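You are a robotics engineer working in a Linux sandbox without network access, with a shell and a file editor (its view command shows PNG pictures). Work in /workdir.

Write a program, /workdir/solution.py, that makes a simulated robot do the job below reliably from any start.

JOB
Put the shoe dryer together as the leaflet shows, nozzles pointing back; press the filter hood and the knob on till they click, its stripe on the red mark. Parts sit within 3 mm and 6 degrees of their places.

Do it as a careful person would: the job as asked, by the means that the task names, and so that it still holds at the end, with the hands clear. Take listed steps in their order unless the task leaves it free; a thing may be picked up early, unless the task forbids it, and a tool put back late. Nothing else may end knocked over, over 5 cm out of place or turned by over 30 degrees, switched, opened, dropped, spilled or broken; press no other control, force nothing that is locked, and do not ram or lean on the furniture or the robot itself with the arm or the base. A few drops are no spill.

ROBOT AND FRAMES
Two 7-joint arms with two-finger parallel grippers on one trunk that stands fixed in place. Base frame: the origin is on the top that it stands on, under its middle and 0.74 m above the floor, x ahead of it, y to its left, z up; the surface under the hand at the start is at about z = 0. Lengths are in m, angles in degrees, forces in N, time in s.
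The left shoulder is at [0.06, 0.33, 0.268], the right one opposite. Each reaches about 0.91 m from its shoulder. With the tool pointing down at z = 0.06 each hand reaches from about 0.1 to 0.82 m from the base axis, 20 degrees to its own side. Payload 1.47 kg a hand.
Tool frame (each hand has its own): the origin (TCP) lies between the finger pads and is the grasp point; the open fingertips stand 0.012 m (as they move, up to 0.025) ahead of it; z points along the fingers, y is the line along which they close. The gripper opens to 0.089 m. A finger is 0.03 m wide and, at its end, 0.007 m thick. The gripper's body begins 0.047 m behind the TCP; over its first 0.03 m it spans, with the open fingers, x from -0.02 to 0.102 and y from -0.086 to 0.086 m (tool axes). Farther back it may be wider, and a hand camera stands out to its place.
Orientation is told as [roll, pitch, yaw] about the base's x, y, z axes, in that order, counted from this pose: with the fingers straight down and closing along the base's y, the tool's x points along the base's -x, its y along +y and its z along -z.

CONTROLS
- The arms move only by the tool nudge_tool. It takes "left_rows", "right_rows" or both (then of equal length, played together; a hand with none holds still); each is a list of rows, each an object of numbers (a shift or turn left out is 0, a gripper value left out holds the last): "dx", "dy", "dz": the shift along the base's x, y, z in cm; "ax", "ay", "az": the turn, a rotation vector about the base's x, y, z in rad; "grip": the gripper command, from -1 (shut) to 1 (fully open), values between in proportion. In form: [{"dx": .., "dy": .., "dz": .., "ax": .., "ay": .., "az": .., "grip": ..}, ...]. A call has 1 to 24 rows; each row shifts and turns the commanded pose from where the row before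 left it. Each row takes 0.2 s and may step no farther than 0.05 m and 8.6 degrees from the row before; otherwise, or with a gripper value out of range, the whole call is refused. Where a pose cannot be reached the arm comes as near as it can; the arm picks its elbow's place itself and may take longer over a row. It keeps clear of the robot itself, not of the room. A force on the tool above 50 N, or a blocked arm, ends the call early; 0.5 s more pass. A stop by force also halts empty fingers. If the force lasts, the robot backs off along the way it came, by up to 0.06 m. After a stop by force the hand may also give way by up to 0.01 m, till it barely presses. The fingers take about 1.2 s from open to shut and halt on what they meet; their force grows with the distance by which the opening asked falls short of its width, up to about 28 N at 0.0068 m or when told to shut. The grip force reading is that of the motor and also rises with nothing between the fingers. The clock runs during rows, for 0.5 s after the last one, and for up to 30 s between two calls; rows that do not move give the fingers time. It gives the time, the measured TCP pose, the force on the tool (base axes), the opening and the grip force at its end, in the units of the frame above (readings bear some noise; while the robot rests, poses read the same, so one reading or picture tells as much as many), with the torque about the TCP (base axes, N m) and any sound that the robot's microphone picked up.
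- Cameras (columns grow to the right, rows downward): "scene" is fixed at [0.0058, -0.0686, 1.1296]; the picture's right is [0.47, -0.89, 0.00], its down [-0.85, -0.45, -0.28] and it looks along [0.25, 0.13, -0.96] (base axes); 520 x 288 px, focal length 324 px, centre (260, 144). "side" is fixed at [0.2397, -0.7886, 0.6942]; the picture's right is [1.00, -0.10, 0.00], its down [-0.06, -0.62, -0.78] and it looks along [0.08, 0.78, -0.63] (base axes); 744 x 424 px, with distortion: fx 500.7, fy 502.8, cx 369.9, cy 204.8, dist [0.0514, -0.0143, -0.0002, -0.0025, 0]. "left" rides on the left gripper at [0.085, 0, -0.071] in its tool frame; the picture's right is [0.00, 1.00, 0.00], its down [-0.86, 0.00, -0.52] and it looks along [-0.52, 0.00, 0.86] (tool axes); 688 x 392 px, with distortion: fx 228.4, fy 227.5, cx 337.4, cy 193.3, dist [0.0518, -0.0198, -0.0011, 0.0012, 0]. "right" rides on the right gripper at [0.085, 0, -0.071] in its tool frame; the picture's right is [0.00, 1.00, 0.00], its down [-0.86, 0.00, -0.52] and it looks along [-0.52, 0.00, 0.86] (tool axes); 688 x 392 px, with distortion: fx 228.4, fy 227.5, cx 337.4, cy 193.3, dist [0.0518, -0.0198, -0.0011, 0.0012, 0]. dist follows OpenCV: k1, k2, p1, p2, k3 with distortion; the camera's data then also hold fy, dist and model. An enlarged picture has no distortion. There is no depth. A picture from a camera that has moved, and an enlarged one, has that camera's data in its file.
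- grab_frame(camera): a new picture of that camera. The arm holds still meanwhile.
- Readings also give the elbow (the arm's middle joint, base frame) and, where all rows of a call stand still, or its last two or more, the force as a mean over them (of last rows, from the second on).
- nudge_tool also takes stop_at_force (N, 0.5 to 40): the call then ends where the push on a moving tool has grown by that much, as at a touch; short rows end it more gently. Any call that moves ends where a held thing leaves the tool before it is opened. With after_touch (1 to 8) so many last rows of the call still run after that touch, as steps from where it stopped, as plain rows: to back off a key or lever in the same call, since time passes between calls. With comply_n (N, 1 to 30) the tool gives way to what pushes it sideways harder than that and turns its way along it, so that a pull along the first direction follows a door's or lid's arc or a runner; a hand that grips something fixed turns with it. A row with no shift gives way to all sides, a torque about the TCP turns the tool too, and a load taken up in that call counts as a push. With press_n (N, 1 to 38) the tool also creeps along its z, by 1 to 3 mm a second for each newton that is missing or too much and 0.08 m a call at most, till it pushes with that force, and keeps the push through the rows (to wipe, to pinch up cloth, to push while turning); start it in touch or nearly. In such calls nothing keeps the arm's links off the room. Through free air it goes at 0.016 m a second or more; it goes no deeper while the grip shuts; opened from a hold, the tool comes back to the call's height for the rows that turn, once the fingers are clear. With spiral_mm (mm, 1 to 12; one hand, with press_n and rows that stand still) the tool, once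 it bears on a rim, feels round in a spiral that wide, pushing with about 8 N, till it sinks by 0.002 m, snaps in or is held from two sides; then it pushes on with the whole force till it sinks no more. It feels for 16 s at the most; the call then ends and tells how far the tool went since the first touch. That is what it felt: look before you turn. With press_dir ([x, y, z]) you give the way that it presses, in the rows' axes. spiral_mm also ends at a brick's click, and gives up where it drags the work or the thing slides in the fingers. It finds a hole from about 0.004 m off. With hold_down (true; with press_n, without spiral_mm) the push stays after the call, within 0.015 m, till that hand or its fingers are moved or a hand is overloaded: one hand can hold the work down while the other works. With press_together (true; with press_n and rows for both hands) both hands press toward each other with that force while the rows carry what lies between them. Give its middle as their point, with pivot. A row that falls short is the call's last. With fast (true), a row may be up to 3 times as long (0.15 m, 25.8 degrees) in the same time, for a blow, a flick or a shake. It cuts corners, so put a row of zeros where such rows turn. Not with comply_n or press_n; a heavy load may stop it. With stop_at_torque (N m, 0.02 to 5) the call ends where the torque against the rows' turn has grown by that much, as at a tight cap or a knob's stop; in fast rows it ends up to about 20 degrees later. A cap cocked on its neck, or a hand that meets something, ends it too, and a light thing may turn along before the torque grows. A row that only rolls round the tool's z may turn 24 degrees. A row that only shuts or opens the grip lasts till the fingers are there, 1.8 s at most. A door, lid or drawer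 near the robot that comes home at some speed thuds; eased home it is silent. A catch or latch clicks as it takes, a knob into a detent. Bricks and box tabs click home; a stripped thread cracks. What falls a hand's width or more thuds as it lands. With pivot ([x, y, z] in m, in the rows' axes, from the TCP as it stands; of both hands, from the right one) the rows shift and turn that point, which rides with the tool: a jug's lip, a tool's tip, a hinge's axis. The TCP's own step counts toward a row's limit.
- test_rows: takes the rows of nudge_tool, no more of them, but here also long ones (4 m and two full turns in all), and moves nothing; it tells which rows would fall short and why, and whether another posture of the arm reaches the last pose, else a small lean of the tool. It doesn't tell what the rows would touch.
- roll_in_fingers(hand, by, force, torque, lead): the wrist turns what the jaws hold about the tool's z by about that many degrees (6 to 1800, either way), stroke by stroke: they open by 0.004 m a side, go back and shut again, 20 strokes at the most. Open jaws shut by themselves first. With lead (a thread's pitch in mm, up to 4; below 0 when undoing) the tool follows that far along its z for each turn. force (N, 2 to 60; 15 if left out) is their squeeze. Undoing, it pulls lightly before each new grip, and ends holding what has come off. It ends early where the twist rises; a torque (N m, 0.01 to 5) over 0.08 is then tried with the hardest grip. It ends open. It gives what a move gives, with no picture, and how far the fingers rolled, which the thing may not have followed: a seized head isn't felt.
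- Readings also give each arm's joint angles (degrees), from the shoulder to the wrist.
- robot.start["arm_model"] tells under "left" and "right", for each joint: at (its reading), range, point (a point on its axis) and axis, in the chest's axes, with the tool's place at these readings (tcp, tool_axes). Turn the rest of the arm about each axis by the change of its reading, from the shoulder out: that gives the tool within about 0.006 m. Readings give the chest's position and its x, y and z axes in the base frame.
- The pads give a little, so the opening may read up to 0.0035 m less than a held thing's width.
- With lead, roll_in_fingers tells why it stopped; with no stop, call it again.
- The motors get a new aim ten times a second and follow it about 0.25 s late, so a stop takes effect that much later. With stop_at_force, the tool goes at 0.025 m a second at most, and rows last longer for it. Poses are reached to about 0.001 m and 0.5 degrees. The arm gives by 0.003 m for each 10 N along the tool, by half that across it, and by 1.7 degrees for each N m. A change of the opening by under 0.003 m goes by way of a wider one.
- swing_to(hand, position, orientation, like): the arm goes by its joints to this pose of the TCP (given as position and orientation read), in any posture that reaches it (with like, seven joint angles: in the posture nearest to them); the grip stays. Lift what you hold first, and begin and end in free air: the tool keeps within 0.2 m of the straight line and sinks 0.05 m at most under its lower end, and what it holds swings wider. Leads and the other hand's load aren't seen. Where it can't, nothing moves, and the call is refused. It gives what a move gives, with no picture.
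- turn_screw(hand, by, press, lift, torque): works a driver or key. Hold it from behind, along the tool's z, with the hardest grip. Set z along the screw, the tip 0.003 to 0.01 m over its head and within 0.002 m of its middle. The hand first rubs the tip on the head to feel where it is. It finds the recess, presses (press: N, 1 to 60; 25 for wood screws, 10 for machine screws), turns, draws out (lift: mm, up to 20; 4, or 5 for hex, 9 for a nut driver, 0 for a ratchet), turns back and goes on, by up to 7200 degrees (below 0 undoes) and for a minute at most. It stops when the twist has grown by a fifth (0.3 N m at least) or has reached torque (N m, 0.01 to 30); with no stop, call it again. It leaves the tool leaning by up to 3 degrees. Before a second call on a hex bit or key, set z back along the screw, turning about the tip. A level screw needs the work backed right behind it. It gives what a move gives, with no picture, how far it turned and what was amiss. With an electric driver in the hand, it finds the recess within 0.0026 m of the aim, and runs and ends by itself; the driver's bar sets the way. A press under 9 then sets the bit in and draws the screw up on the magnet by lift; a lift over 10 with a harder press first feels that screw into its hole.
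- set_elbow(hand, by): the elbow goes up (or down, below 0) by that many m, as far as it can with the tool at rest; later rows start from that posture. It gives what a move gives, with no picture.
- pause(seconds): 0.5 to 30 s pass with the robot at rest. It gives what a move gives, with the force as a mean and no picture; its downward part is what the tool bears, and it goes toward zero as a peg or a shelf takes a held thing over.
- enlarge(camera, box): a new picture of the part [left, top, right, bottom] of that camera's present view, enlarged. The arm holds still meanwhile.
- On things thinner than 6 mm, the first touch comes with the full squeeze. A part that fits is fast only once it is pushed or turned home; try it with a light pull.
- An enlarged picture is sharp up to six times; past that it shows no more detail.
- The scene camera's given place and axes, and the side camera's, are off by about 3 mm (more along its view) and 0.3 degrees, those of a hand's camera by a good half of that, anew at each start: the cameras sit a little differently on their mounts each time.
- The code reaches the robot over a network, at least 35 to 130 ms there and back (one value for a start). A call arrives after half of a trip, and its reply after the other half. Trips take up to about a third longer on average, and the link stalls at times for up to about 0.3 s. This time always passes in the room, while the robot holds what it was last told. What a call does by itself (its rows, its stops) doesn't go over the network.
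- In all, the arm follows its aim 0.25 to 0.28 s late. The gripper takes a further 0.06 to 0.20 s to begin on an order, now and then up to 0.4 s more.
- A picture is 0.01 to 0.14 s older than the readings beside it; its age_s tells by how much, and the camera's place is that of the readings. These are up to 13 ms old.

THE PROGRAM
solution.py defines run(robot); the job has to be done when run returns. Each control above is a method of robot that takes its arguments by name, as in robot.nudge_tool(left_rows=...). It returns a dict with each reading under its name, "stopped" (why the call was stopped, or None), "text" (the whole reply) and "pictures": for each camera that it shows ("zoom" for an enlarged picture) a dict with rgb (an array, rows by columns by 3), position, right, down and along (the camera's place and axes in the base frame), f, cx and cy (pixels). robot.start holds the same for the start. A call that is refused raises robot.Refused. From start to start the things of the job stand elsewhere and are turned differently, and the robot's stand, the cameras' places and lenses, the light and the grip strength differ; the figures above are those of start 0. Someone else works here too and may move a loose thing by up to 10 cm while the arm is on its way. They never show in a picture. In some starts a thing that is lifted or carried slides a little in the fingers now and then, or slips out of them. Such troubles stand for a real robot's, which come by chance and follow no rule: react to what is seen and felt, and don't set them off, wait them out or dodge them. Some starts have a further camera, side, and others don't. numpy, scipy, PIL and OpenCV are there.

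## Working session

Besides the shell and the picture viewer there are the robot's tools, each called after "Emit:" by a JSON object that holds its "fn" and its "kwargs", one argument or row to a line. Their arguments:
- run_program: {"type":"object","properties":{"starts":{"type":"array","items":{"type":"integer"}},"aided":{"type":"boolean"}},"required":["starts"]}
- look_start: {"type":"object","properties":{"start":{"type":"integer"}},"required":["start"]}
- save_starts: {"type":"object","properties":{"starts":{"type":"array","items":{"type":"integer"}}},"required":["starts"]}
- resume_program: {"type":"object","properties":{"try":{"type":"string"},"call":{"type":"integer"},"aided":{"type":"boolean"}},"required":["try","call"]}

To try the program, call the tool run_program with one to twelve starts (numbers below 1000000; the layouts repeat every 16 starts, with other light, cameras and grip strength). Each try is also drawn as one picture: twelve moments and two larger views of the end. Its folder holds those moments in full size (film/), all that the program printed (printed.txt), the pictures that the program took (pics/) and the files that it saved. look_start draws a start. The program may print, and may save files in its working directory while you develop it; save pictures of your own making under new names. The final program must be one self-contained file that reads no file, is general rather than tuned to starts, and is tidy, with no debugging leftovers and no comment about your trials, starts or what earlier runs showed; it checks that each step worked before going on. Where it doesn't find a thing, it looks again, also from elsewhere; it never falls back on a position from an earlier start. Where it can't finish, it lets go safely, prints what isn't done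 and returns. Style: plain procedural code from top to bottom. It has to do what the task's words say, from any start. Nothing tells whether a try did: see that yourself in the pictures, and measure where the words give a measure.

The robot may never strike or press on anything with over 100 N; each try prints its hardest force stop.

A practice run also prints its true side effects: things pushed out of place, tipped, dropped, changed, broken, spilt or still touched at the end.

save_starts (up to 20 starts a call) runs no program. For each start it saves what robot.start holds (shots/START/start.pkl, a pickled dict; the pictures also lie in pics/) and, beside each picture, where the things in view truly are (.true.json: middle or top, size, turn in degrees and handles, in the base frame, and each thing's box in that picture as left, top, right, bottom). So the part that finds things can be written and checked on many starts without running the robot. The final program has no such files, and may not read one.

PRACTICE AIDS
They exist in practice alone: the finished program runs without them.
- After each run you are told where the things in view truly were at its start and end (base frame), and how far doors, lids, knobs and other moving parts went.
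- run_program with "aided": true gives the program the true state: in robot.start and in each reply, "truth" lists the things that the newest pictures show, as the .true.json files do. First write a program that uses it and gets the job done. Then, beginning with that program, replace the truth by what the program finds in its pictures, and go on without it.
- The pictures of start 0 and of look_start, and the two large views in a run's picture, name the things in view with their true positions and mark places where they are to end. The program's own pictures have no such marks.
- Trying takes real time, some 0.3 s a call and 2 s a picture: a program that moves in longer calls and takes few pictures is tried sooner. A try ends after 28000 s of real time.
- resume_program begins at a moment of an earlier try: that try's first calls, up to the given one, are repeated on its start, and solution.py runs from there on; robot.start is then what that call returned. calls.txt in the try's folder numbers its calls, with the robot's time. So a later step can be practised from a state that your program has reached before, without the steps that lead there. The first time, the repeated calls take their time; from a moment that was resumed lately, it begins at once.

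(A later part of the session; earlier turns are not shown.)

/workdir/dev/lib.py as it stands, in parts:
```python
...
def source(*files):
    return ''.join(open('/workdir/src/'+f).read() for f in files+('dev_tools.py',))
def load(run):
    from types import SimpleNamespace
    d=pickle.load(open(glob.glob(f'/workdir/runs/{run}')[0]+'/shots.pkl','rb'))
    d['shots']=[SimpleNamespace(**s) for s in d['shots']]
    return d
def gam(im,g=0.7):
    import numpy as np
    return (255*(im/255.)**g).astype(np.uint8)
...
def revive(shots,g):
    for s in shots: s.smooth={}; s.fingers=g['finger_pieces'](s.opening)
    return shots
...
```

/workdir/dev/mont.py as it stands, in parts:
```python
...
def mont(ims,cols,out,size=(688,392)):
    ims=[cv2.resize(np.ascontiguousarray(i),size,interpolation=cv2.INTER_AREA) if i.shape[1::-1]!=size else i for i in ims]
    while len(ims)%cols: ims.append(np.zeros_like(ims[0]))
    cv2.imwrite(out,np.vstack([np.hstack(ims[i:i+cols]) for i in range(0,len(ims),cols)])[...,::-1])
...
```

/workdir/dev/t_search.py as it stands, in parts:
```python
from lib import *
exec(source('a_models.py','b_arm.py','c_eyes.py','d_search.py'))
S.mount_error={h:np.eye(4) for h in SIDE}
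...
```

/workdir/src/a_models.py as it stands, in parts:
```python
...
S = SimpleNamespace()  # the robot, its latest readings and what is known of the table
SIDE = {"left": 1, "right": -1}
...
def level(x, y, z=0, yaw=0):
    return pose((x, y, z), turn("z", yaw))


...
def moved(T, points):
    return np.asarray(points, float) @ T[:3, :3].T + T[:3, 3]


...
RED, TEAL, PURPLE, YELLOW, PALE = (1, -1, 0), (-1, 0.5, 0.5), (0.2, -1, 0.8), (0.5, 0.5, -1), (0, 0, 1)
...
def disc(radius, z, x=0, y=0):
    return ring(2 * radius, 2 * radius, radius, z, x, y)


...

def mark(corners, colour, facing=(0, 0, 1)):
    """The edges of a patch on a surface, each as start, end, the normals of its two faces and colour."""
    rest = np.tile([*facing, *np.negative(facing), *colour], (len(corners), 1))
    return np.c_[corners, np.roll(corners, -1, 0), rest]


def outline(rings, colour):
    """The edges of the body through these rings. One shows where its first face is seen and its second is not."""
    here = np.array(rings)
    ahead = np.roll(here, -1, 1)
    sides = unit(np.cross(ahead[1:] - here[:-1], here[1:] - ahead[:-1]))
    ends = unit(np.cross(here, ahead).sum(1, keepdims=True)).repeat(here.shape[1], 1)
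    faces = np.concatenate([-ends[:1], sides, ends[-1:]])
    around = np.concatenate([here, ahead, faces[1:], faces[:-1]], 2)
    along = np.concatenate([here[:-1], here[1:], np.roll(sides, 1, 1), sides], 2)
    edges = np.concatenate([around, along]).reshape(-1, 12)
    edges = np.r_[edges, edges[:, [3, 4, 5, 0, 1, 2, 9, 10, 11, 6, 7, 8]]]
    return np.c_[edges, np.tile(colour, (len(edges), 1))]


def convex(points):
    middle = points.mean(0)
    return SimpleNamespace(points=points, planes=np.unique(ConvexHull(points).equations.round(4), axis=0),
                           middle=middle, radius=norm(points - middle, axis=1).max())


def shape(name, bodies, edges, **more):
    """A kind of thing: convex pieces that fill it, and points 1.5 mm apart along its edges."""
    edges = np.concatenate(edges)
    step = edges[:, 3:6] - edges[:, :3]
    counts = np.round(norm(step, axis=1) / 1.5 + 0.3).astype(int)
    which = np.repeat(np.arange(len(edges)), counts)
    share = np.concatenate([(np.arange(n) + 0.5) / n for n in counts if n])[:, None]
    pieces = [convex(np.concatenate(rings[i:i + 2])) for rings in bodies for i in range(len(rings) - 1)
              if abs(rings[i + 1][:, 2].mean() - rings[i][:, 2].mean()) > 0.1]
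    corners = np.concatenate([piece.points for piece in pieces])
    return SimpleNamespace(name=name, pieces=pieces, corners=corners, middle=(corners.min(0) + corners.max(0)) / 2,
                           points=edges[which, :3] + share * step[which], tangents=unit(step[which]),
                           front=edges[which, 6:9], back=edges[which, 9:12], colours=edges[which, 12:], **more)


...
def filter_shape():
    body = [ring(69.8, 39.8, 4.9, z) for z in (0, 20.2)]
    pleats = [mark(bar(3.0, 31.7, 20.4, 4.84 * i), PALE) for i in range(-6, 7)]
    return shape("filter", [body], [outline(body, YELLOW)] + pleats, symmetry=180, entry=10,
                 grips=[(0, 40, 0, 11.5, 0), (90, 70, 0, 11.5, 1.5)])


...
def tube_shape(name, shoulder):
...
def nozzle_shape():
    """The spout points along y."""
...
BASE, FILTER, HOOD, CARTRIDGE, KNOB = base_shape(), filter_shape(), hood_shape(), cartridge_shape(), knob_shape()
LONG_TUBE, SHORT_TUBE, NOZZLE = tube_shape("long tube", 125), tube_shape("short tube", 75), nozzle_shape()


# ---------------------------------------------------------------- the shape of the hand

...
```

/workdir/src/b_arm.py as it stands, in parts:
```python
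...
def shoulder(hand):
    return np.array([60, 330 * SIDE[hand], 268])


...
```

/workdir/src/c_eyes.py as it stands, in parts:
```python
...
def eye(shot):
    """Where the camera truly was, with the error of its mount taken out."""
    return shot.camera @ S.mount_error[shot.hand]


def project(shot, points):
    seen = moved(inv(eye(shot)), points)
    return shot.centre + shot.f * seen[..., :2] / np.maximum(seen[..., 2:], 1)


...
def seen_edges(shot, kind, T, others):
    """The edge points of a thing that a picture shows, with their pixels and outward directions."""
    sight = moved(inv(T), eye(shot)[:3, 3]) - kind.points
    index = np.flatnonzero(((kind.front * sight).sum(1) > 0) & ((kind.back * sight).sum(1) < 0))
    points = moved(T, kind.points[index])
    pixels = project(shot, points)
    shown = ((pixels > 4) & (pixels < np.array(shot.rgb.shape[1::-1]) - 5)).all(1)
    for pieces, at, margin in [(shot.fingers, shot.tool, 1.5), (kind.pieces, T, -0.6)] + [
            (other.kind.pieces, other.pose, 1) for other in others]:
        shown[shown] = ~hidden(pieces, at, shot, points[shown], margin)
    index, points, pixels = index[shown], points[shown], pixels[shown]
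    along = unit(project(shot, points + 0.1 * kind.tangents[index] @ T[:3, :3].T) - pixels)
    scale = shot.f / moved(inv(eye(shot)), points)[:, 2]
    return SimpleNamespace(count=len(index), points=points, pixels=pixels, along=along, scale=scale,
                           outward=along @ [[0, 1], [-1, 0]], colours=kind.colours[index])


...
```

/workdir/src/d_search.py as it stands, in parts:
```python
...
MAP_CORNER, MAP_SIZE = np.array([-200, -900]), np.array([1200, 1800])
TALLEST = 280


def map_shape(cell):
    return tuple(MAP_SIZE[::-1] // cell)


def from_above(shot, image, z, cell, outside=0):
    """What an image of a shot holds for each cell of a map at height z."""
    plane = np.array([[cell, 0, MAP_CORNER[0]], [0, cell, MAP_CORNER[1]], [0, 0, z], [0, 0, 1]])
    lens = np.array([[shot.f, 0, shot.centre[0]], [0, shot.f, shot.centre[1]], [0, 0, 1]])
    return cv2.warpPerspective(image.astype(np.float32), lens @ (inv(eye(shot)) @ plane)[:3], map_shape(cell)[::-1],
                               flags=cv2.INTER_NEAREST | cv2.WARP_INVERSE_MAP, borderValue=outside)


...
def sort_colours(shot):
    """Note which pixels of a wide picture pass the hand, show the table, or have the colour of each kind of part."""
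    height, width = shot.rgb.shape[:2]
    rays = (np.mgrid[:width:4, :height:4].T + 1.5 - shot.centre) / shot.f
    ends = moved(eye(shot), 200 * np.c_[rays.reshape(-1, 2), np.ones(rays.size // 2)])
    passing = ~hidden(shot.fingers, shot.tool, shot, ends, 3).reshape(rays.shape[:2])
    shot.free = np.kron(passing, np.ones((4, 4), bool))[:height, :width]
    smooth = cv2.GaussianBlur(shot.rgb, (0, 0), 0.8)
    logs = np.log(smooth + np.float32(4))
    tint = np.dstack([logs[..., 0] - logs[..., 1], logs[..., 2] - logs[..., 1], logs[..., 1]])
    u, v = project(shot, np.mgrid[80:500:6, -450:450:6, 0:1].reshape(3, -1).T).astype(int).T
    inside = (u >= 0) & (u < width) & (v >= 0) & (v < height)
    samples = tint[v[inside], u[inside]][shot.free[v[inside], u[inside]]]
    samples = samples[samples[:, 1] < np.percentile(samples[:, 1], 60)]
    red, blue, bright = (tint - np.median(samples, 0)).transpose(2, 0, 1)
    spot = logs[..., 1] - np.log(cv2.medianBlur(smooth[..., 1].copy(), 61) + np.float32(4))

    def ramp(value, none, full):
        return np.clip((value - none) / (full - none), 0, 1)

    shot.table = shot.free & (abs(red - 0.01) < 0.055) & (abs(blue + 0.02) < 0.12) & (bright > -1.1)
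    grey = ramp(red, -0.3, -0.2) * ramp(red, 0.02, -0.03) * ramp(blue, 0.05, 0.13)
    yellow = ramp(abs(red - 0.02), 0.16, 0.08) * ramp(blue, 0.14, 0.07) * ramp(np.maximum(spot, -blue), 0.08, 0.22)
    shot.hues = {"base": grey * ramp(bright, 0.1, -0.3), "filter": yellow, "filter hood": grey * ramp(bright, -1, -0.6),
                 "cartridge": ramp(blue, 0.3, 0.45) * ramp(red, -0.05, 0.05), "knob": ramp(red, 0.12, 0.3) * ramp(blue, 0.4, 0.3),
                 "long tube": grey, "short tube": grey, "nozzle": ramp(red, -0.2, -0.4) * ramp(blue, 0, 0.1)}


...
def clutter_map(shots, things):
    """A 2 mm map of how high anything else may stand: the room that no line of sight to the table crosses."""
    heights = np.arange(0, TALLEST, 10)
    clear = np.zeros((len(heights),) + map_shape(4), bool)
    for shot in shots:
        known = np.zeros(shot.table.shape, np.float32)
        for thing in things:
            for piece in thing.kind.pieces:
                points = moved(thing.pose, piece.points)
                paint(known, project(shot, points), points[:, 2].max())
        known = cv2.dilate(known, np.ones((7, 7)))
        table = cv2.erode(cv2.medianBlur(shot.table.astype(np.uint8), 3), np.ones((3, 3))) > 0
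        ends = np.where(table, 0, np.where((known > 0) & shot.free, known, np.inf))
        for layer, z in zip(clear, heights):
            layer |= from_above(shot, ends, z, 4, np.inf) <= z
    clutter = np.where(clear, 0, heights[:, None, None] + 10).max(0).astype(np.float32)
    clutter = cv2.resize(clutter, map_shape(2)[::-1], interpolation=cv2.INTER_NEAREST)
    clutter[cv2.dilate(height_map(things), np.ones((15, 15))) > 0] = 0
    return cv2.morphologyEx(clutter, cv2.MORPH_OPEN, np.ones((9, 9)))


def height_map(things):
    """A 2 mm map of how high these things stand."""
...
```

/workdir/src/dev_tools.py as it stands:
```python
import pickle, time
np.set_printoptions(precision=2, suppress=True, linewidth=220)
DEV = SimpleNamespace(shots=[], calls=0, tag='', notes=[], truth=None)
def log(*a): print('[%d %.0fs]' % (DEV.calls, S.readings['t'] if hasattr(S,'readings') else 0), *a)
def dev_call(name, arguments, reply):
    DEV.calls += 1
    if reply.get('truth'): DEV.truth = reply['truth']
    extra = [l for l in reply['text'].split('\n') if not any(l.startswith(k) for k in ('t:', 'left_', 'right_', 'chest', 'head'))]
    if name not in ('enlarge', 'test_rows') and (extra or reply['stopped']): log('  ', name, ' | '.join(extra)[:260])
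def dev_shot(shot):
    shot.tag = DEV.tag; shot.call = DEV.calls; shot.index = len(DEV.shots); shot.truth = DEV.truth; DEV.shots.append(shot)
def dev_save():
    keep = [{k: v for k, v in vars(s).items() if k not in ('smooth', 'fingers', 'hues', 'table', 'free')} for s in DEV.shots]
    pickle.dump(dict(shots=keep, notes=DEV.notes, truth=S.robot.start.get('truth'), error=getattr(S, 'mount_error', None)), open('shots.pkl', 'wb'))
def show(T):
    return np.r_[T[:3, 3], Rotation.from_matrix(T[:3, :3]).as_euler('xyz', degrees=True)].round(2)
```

View /workdir/pics/m.png

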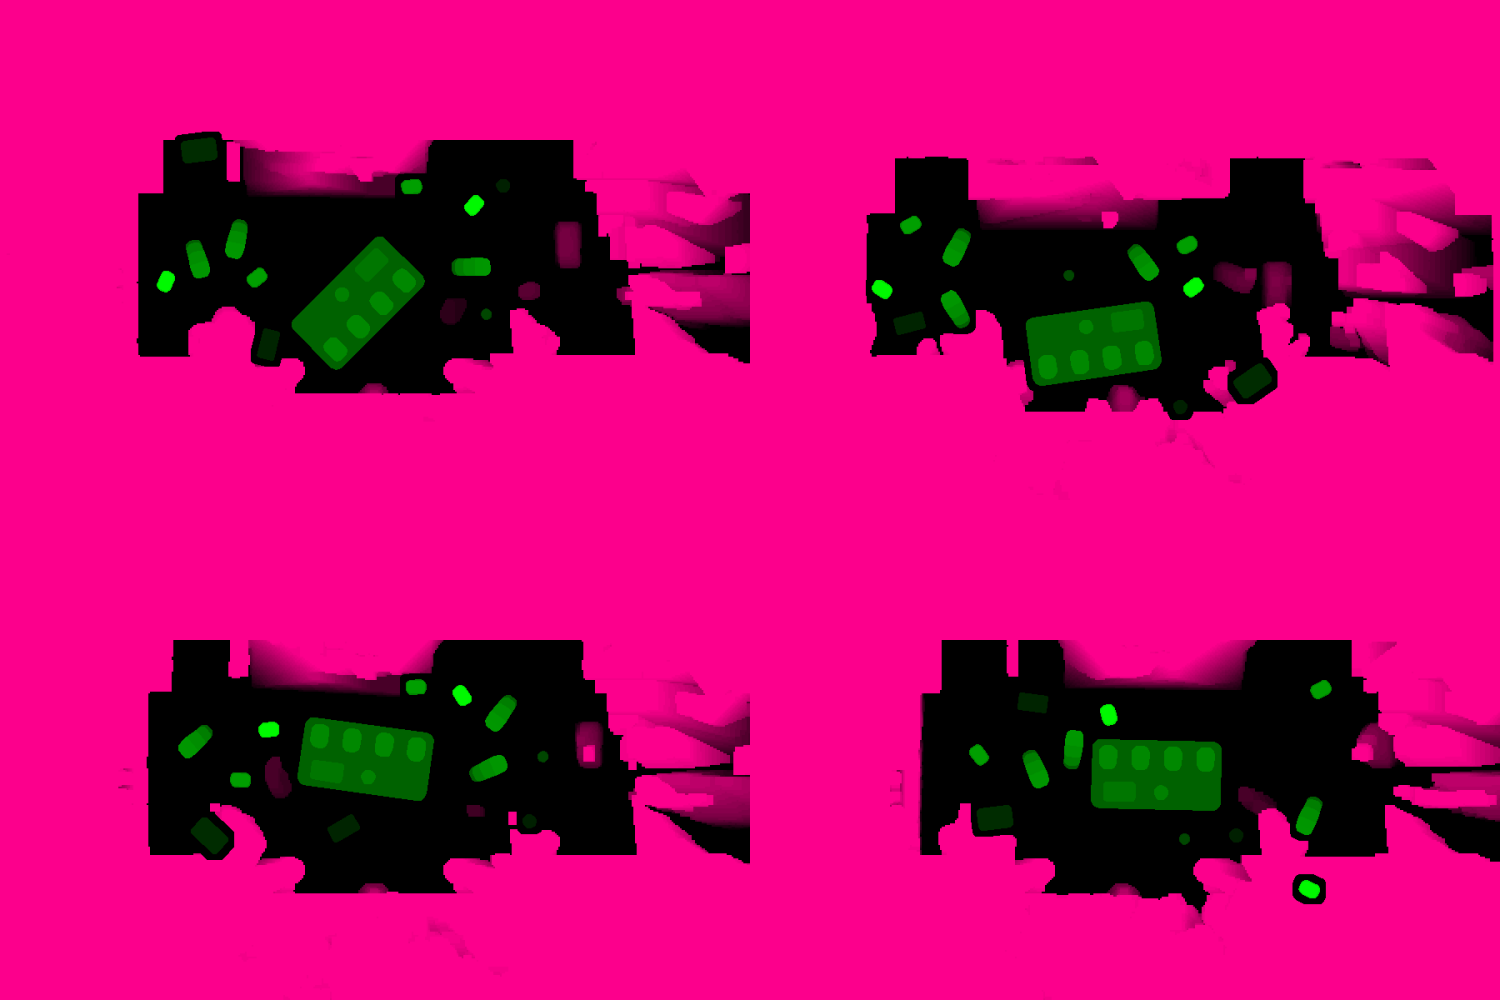

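```bash
cd /workdir/src
python - <<'E'
s=open('a_models.py').read()
s=s.replace('''def mark(corners, colour, facing=(0, 0, 1)):
    """The edges of a patch on a surface, each as start, end, the normals of its two faces and colour."""
    rest = np.tile([*facing, *np.negative(facing), *colour], (len(corners), 1))''','''def mark(corners, colour, facing=(0, 0, 1), scale=0):
    """The edges of a patch, each as start, end, its two faces' normals, colour and the pixels a mm it takes to see it."""
    rest = np.tile([*facing, *np.negative(facing), *colour, scale], (len(corners), 1))''')
s=s.replace("np.tile(colour, (len(edges), 1))]","np.tile([*colour, 0], (len(edges), 1))]")
s=s.replace("colours=edges[which, 12:], **more)","colours=edges[which, 12:15],\n                           scales=edges[which, 15], **more)")
s=s.replace("4.84 * i), PALE)","4.84 * i), PALE, scale=1)")
open('a_models.py','w').write(s)
s=open('c_eyes.py').read()
s=s.replace('''    shown = ((pixels > 4) & (pixels < np.array(shot.rgb.shape[1::-1]) - 5)).all(1)
''','''    scale = shot.f / moved(inv(eye(shot)), points)[:, 2]
    shown = ((pixels > 4) & (pixels < np.array(shot.rgb.shape[1::-1]) - 5)).all(1) & (scale > kind.scales[index])
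''')
s=s.replace("index, points, pixels = index[shown], points[shown], pixels[shown]","index, points, pixels, scale = index[shown], points[shown], pixels[shown], scale[shown]")
s=s.replace('''pixels)
    scale = shot.f / moved(inv(eye(shot)), points)[:, 2]
    return Simple''','''pixels)
    return Simple''')
open('c_eyes.py','w').write(s)
s=open('d_search.py').read()
s=s.replace('''    clutter[cv2.dilate(height_map(things), np.ones((15, 15))) > 0] = 0
    return cv2.morphologyEx(clutter, cv2.MORPH_OPEN, np.ones((9, 9)))
''','''    unknown = widened(height_map(things + fixtures()), 14) == 0
    unknown[:, :(NEAR_EDGE - MAP_CORNER[0]) // 2] = False
    footing = cv2.resize(np.uint8(~clear[0]), map_shape(2)[::-1], interpolation=cv2.INTER_NEAREST) * unknown
    return clutter * unknown * widened(cv2.morphologyEx(footing, cv2.MORPH_OPEN, np.ones((10, 10))), 30)


def widened(heights, by):
    return cv2.dilate(heights, cv2.getStructuringElement(cv2.MORPH_ELLIPSE, (by + 1, by + 1)))


def fixtures():
    """The robot's own columns and the post of its head."""
    return [SimpleNamespace(kind=COLUMN, pose=level(*shoulder(hand)[:2])) for hand in SIDE] + [
        SimpleNamespace(kind=POST, pose=level(0, 0))]
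''')
s=s.replace("TALLEST = 280\n","TALLEST, NEAR_EDGE = 280, -30\n")
s=s.replace("ramp(red, 0.02, -0.03) * ramp(blue, 0.05, 0.13)","ramp(red, 0.03, -0.02) * ramp(blue, 0.03, 0.11)")
open('d_search.py','w').write(s)
s=open('a_models.py').read()
s=s.replace('''NOZZLE = tube_shape("long tube", 125), tube_shape("short tube", 75), nozzle_shape()
''','''NOZZLE = tube_shape("long tube", 125), tube_shape("short tube", 75), nozzle_shape()
COLUMN = SimpleNamespace(pieces=[convex(np.r_[disc(66, 0), disc(66, 330)])])
POST = SimpleNamespace(pieces=[convex(np.r_[disc(52, 0), disc(52, 140)]), convex(np.r_[disc(40, 0, -50), disc(40, 900, -50)])])
''')
open('a_models.py','w').write(s)
E
cd ..; python - <<'E'
import sys; sys.path.insert(0,'dev')
from lib import *
exec(source('a_models.py','b_arm.py','c_eyes.py','d_search.py'))
S.mount_error={h:np.eye(4) for h in SIDE}
ims=[]
for k,idx in((17,(3,8)),(18,(4,9)),(21,(4,9))):
    sh=load(f'009_start{k}')['shots']
    for s in [sh[min(i,len(sh)-1)] for i in idx]:
        im=gam(s.rgb).copy()
        for f in fixtures():
            for p in f.kind.pieces:
                P=moved(f.pose,p.points); P[:,2]=P[:,2].clip(0,300)
                for ring_ in (P[:28],P[28:]): cv2.polylines(im,[project(s,ring_).astype(np.int32)],True,(255,0,255))
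        ims.append(im)
mont(ims,2,'pics/m.png')
E
```

```text
(no output)
```

View /workdir/pics/m.png

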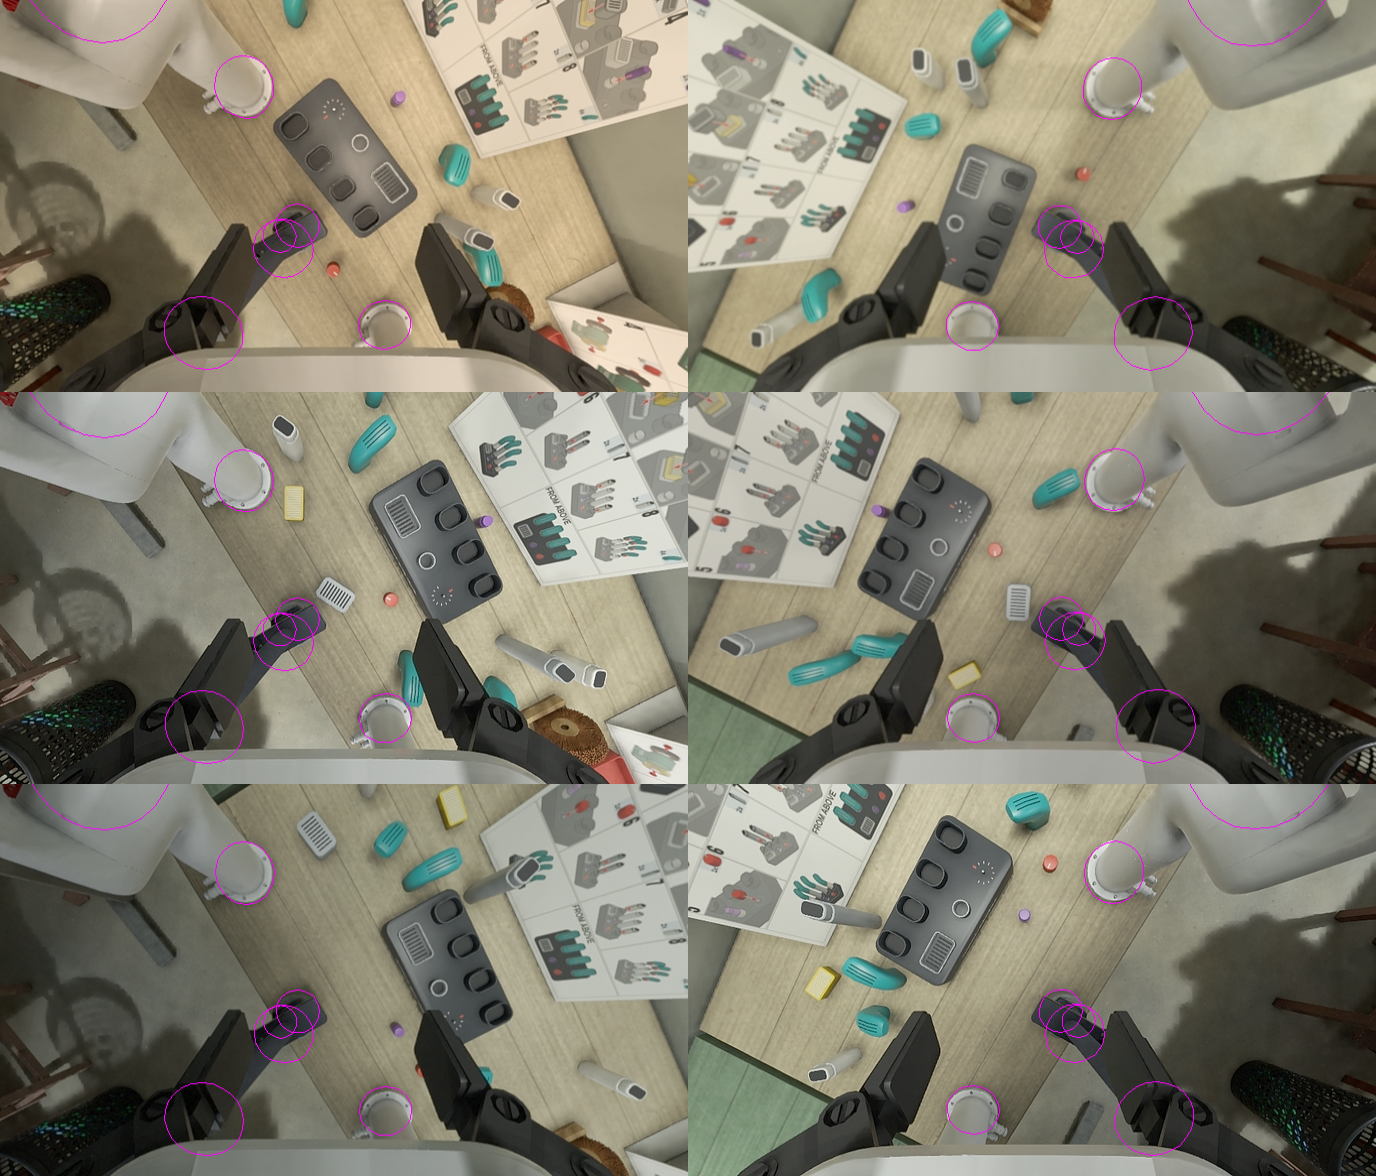

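```bash
cd /workdir; python - <<'E'
import sys; sys.path.insert(0,'dev')
from lib import *
exec(source('a_models.py','b_arm.py','c_eyes.py','d_search.py'))
S.mount_error={h:np.eye(4) for h in SIDE}
sh=revive(load('009_start18')['shots'],globals())
for s in sh: sort_colours(s)
ims=[]
for z in (20,60,100,130,160,220,300,380):
    num=0;den=0
    for s in sh:
        f=from_above(s,s.free,z,2); num=num+from_above(s,s.rgb,z,2)*f[...,None]; den=den+f
    mx=np.max([from_above(s,s.rgb,z,2)*from_above(s,s.free,z,2)[...,None] for s in sh],0)
    im=gam(mx[400:500,25:175].clip(0,255),0.6).transpose(1,0,2)[::-1,::-1]
    im=cv2.resize(im,None,fx=3,fy=3).copy()
    for x in(-100,-50,0,50,100): im[int((150-x)*1.5),::3]=(255,255,0)
    for y in(-50,0,50): im[::3,int((100-y)*1.5)]=(255,255,0)
    cv2.putText(im,str(z),(4,20),0,.7,(255,0,0),2); ims.append(im)
mont(ims,4,'pics/m.png',(300,450))
E
```

```text
(no output)
```

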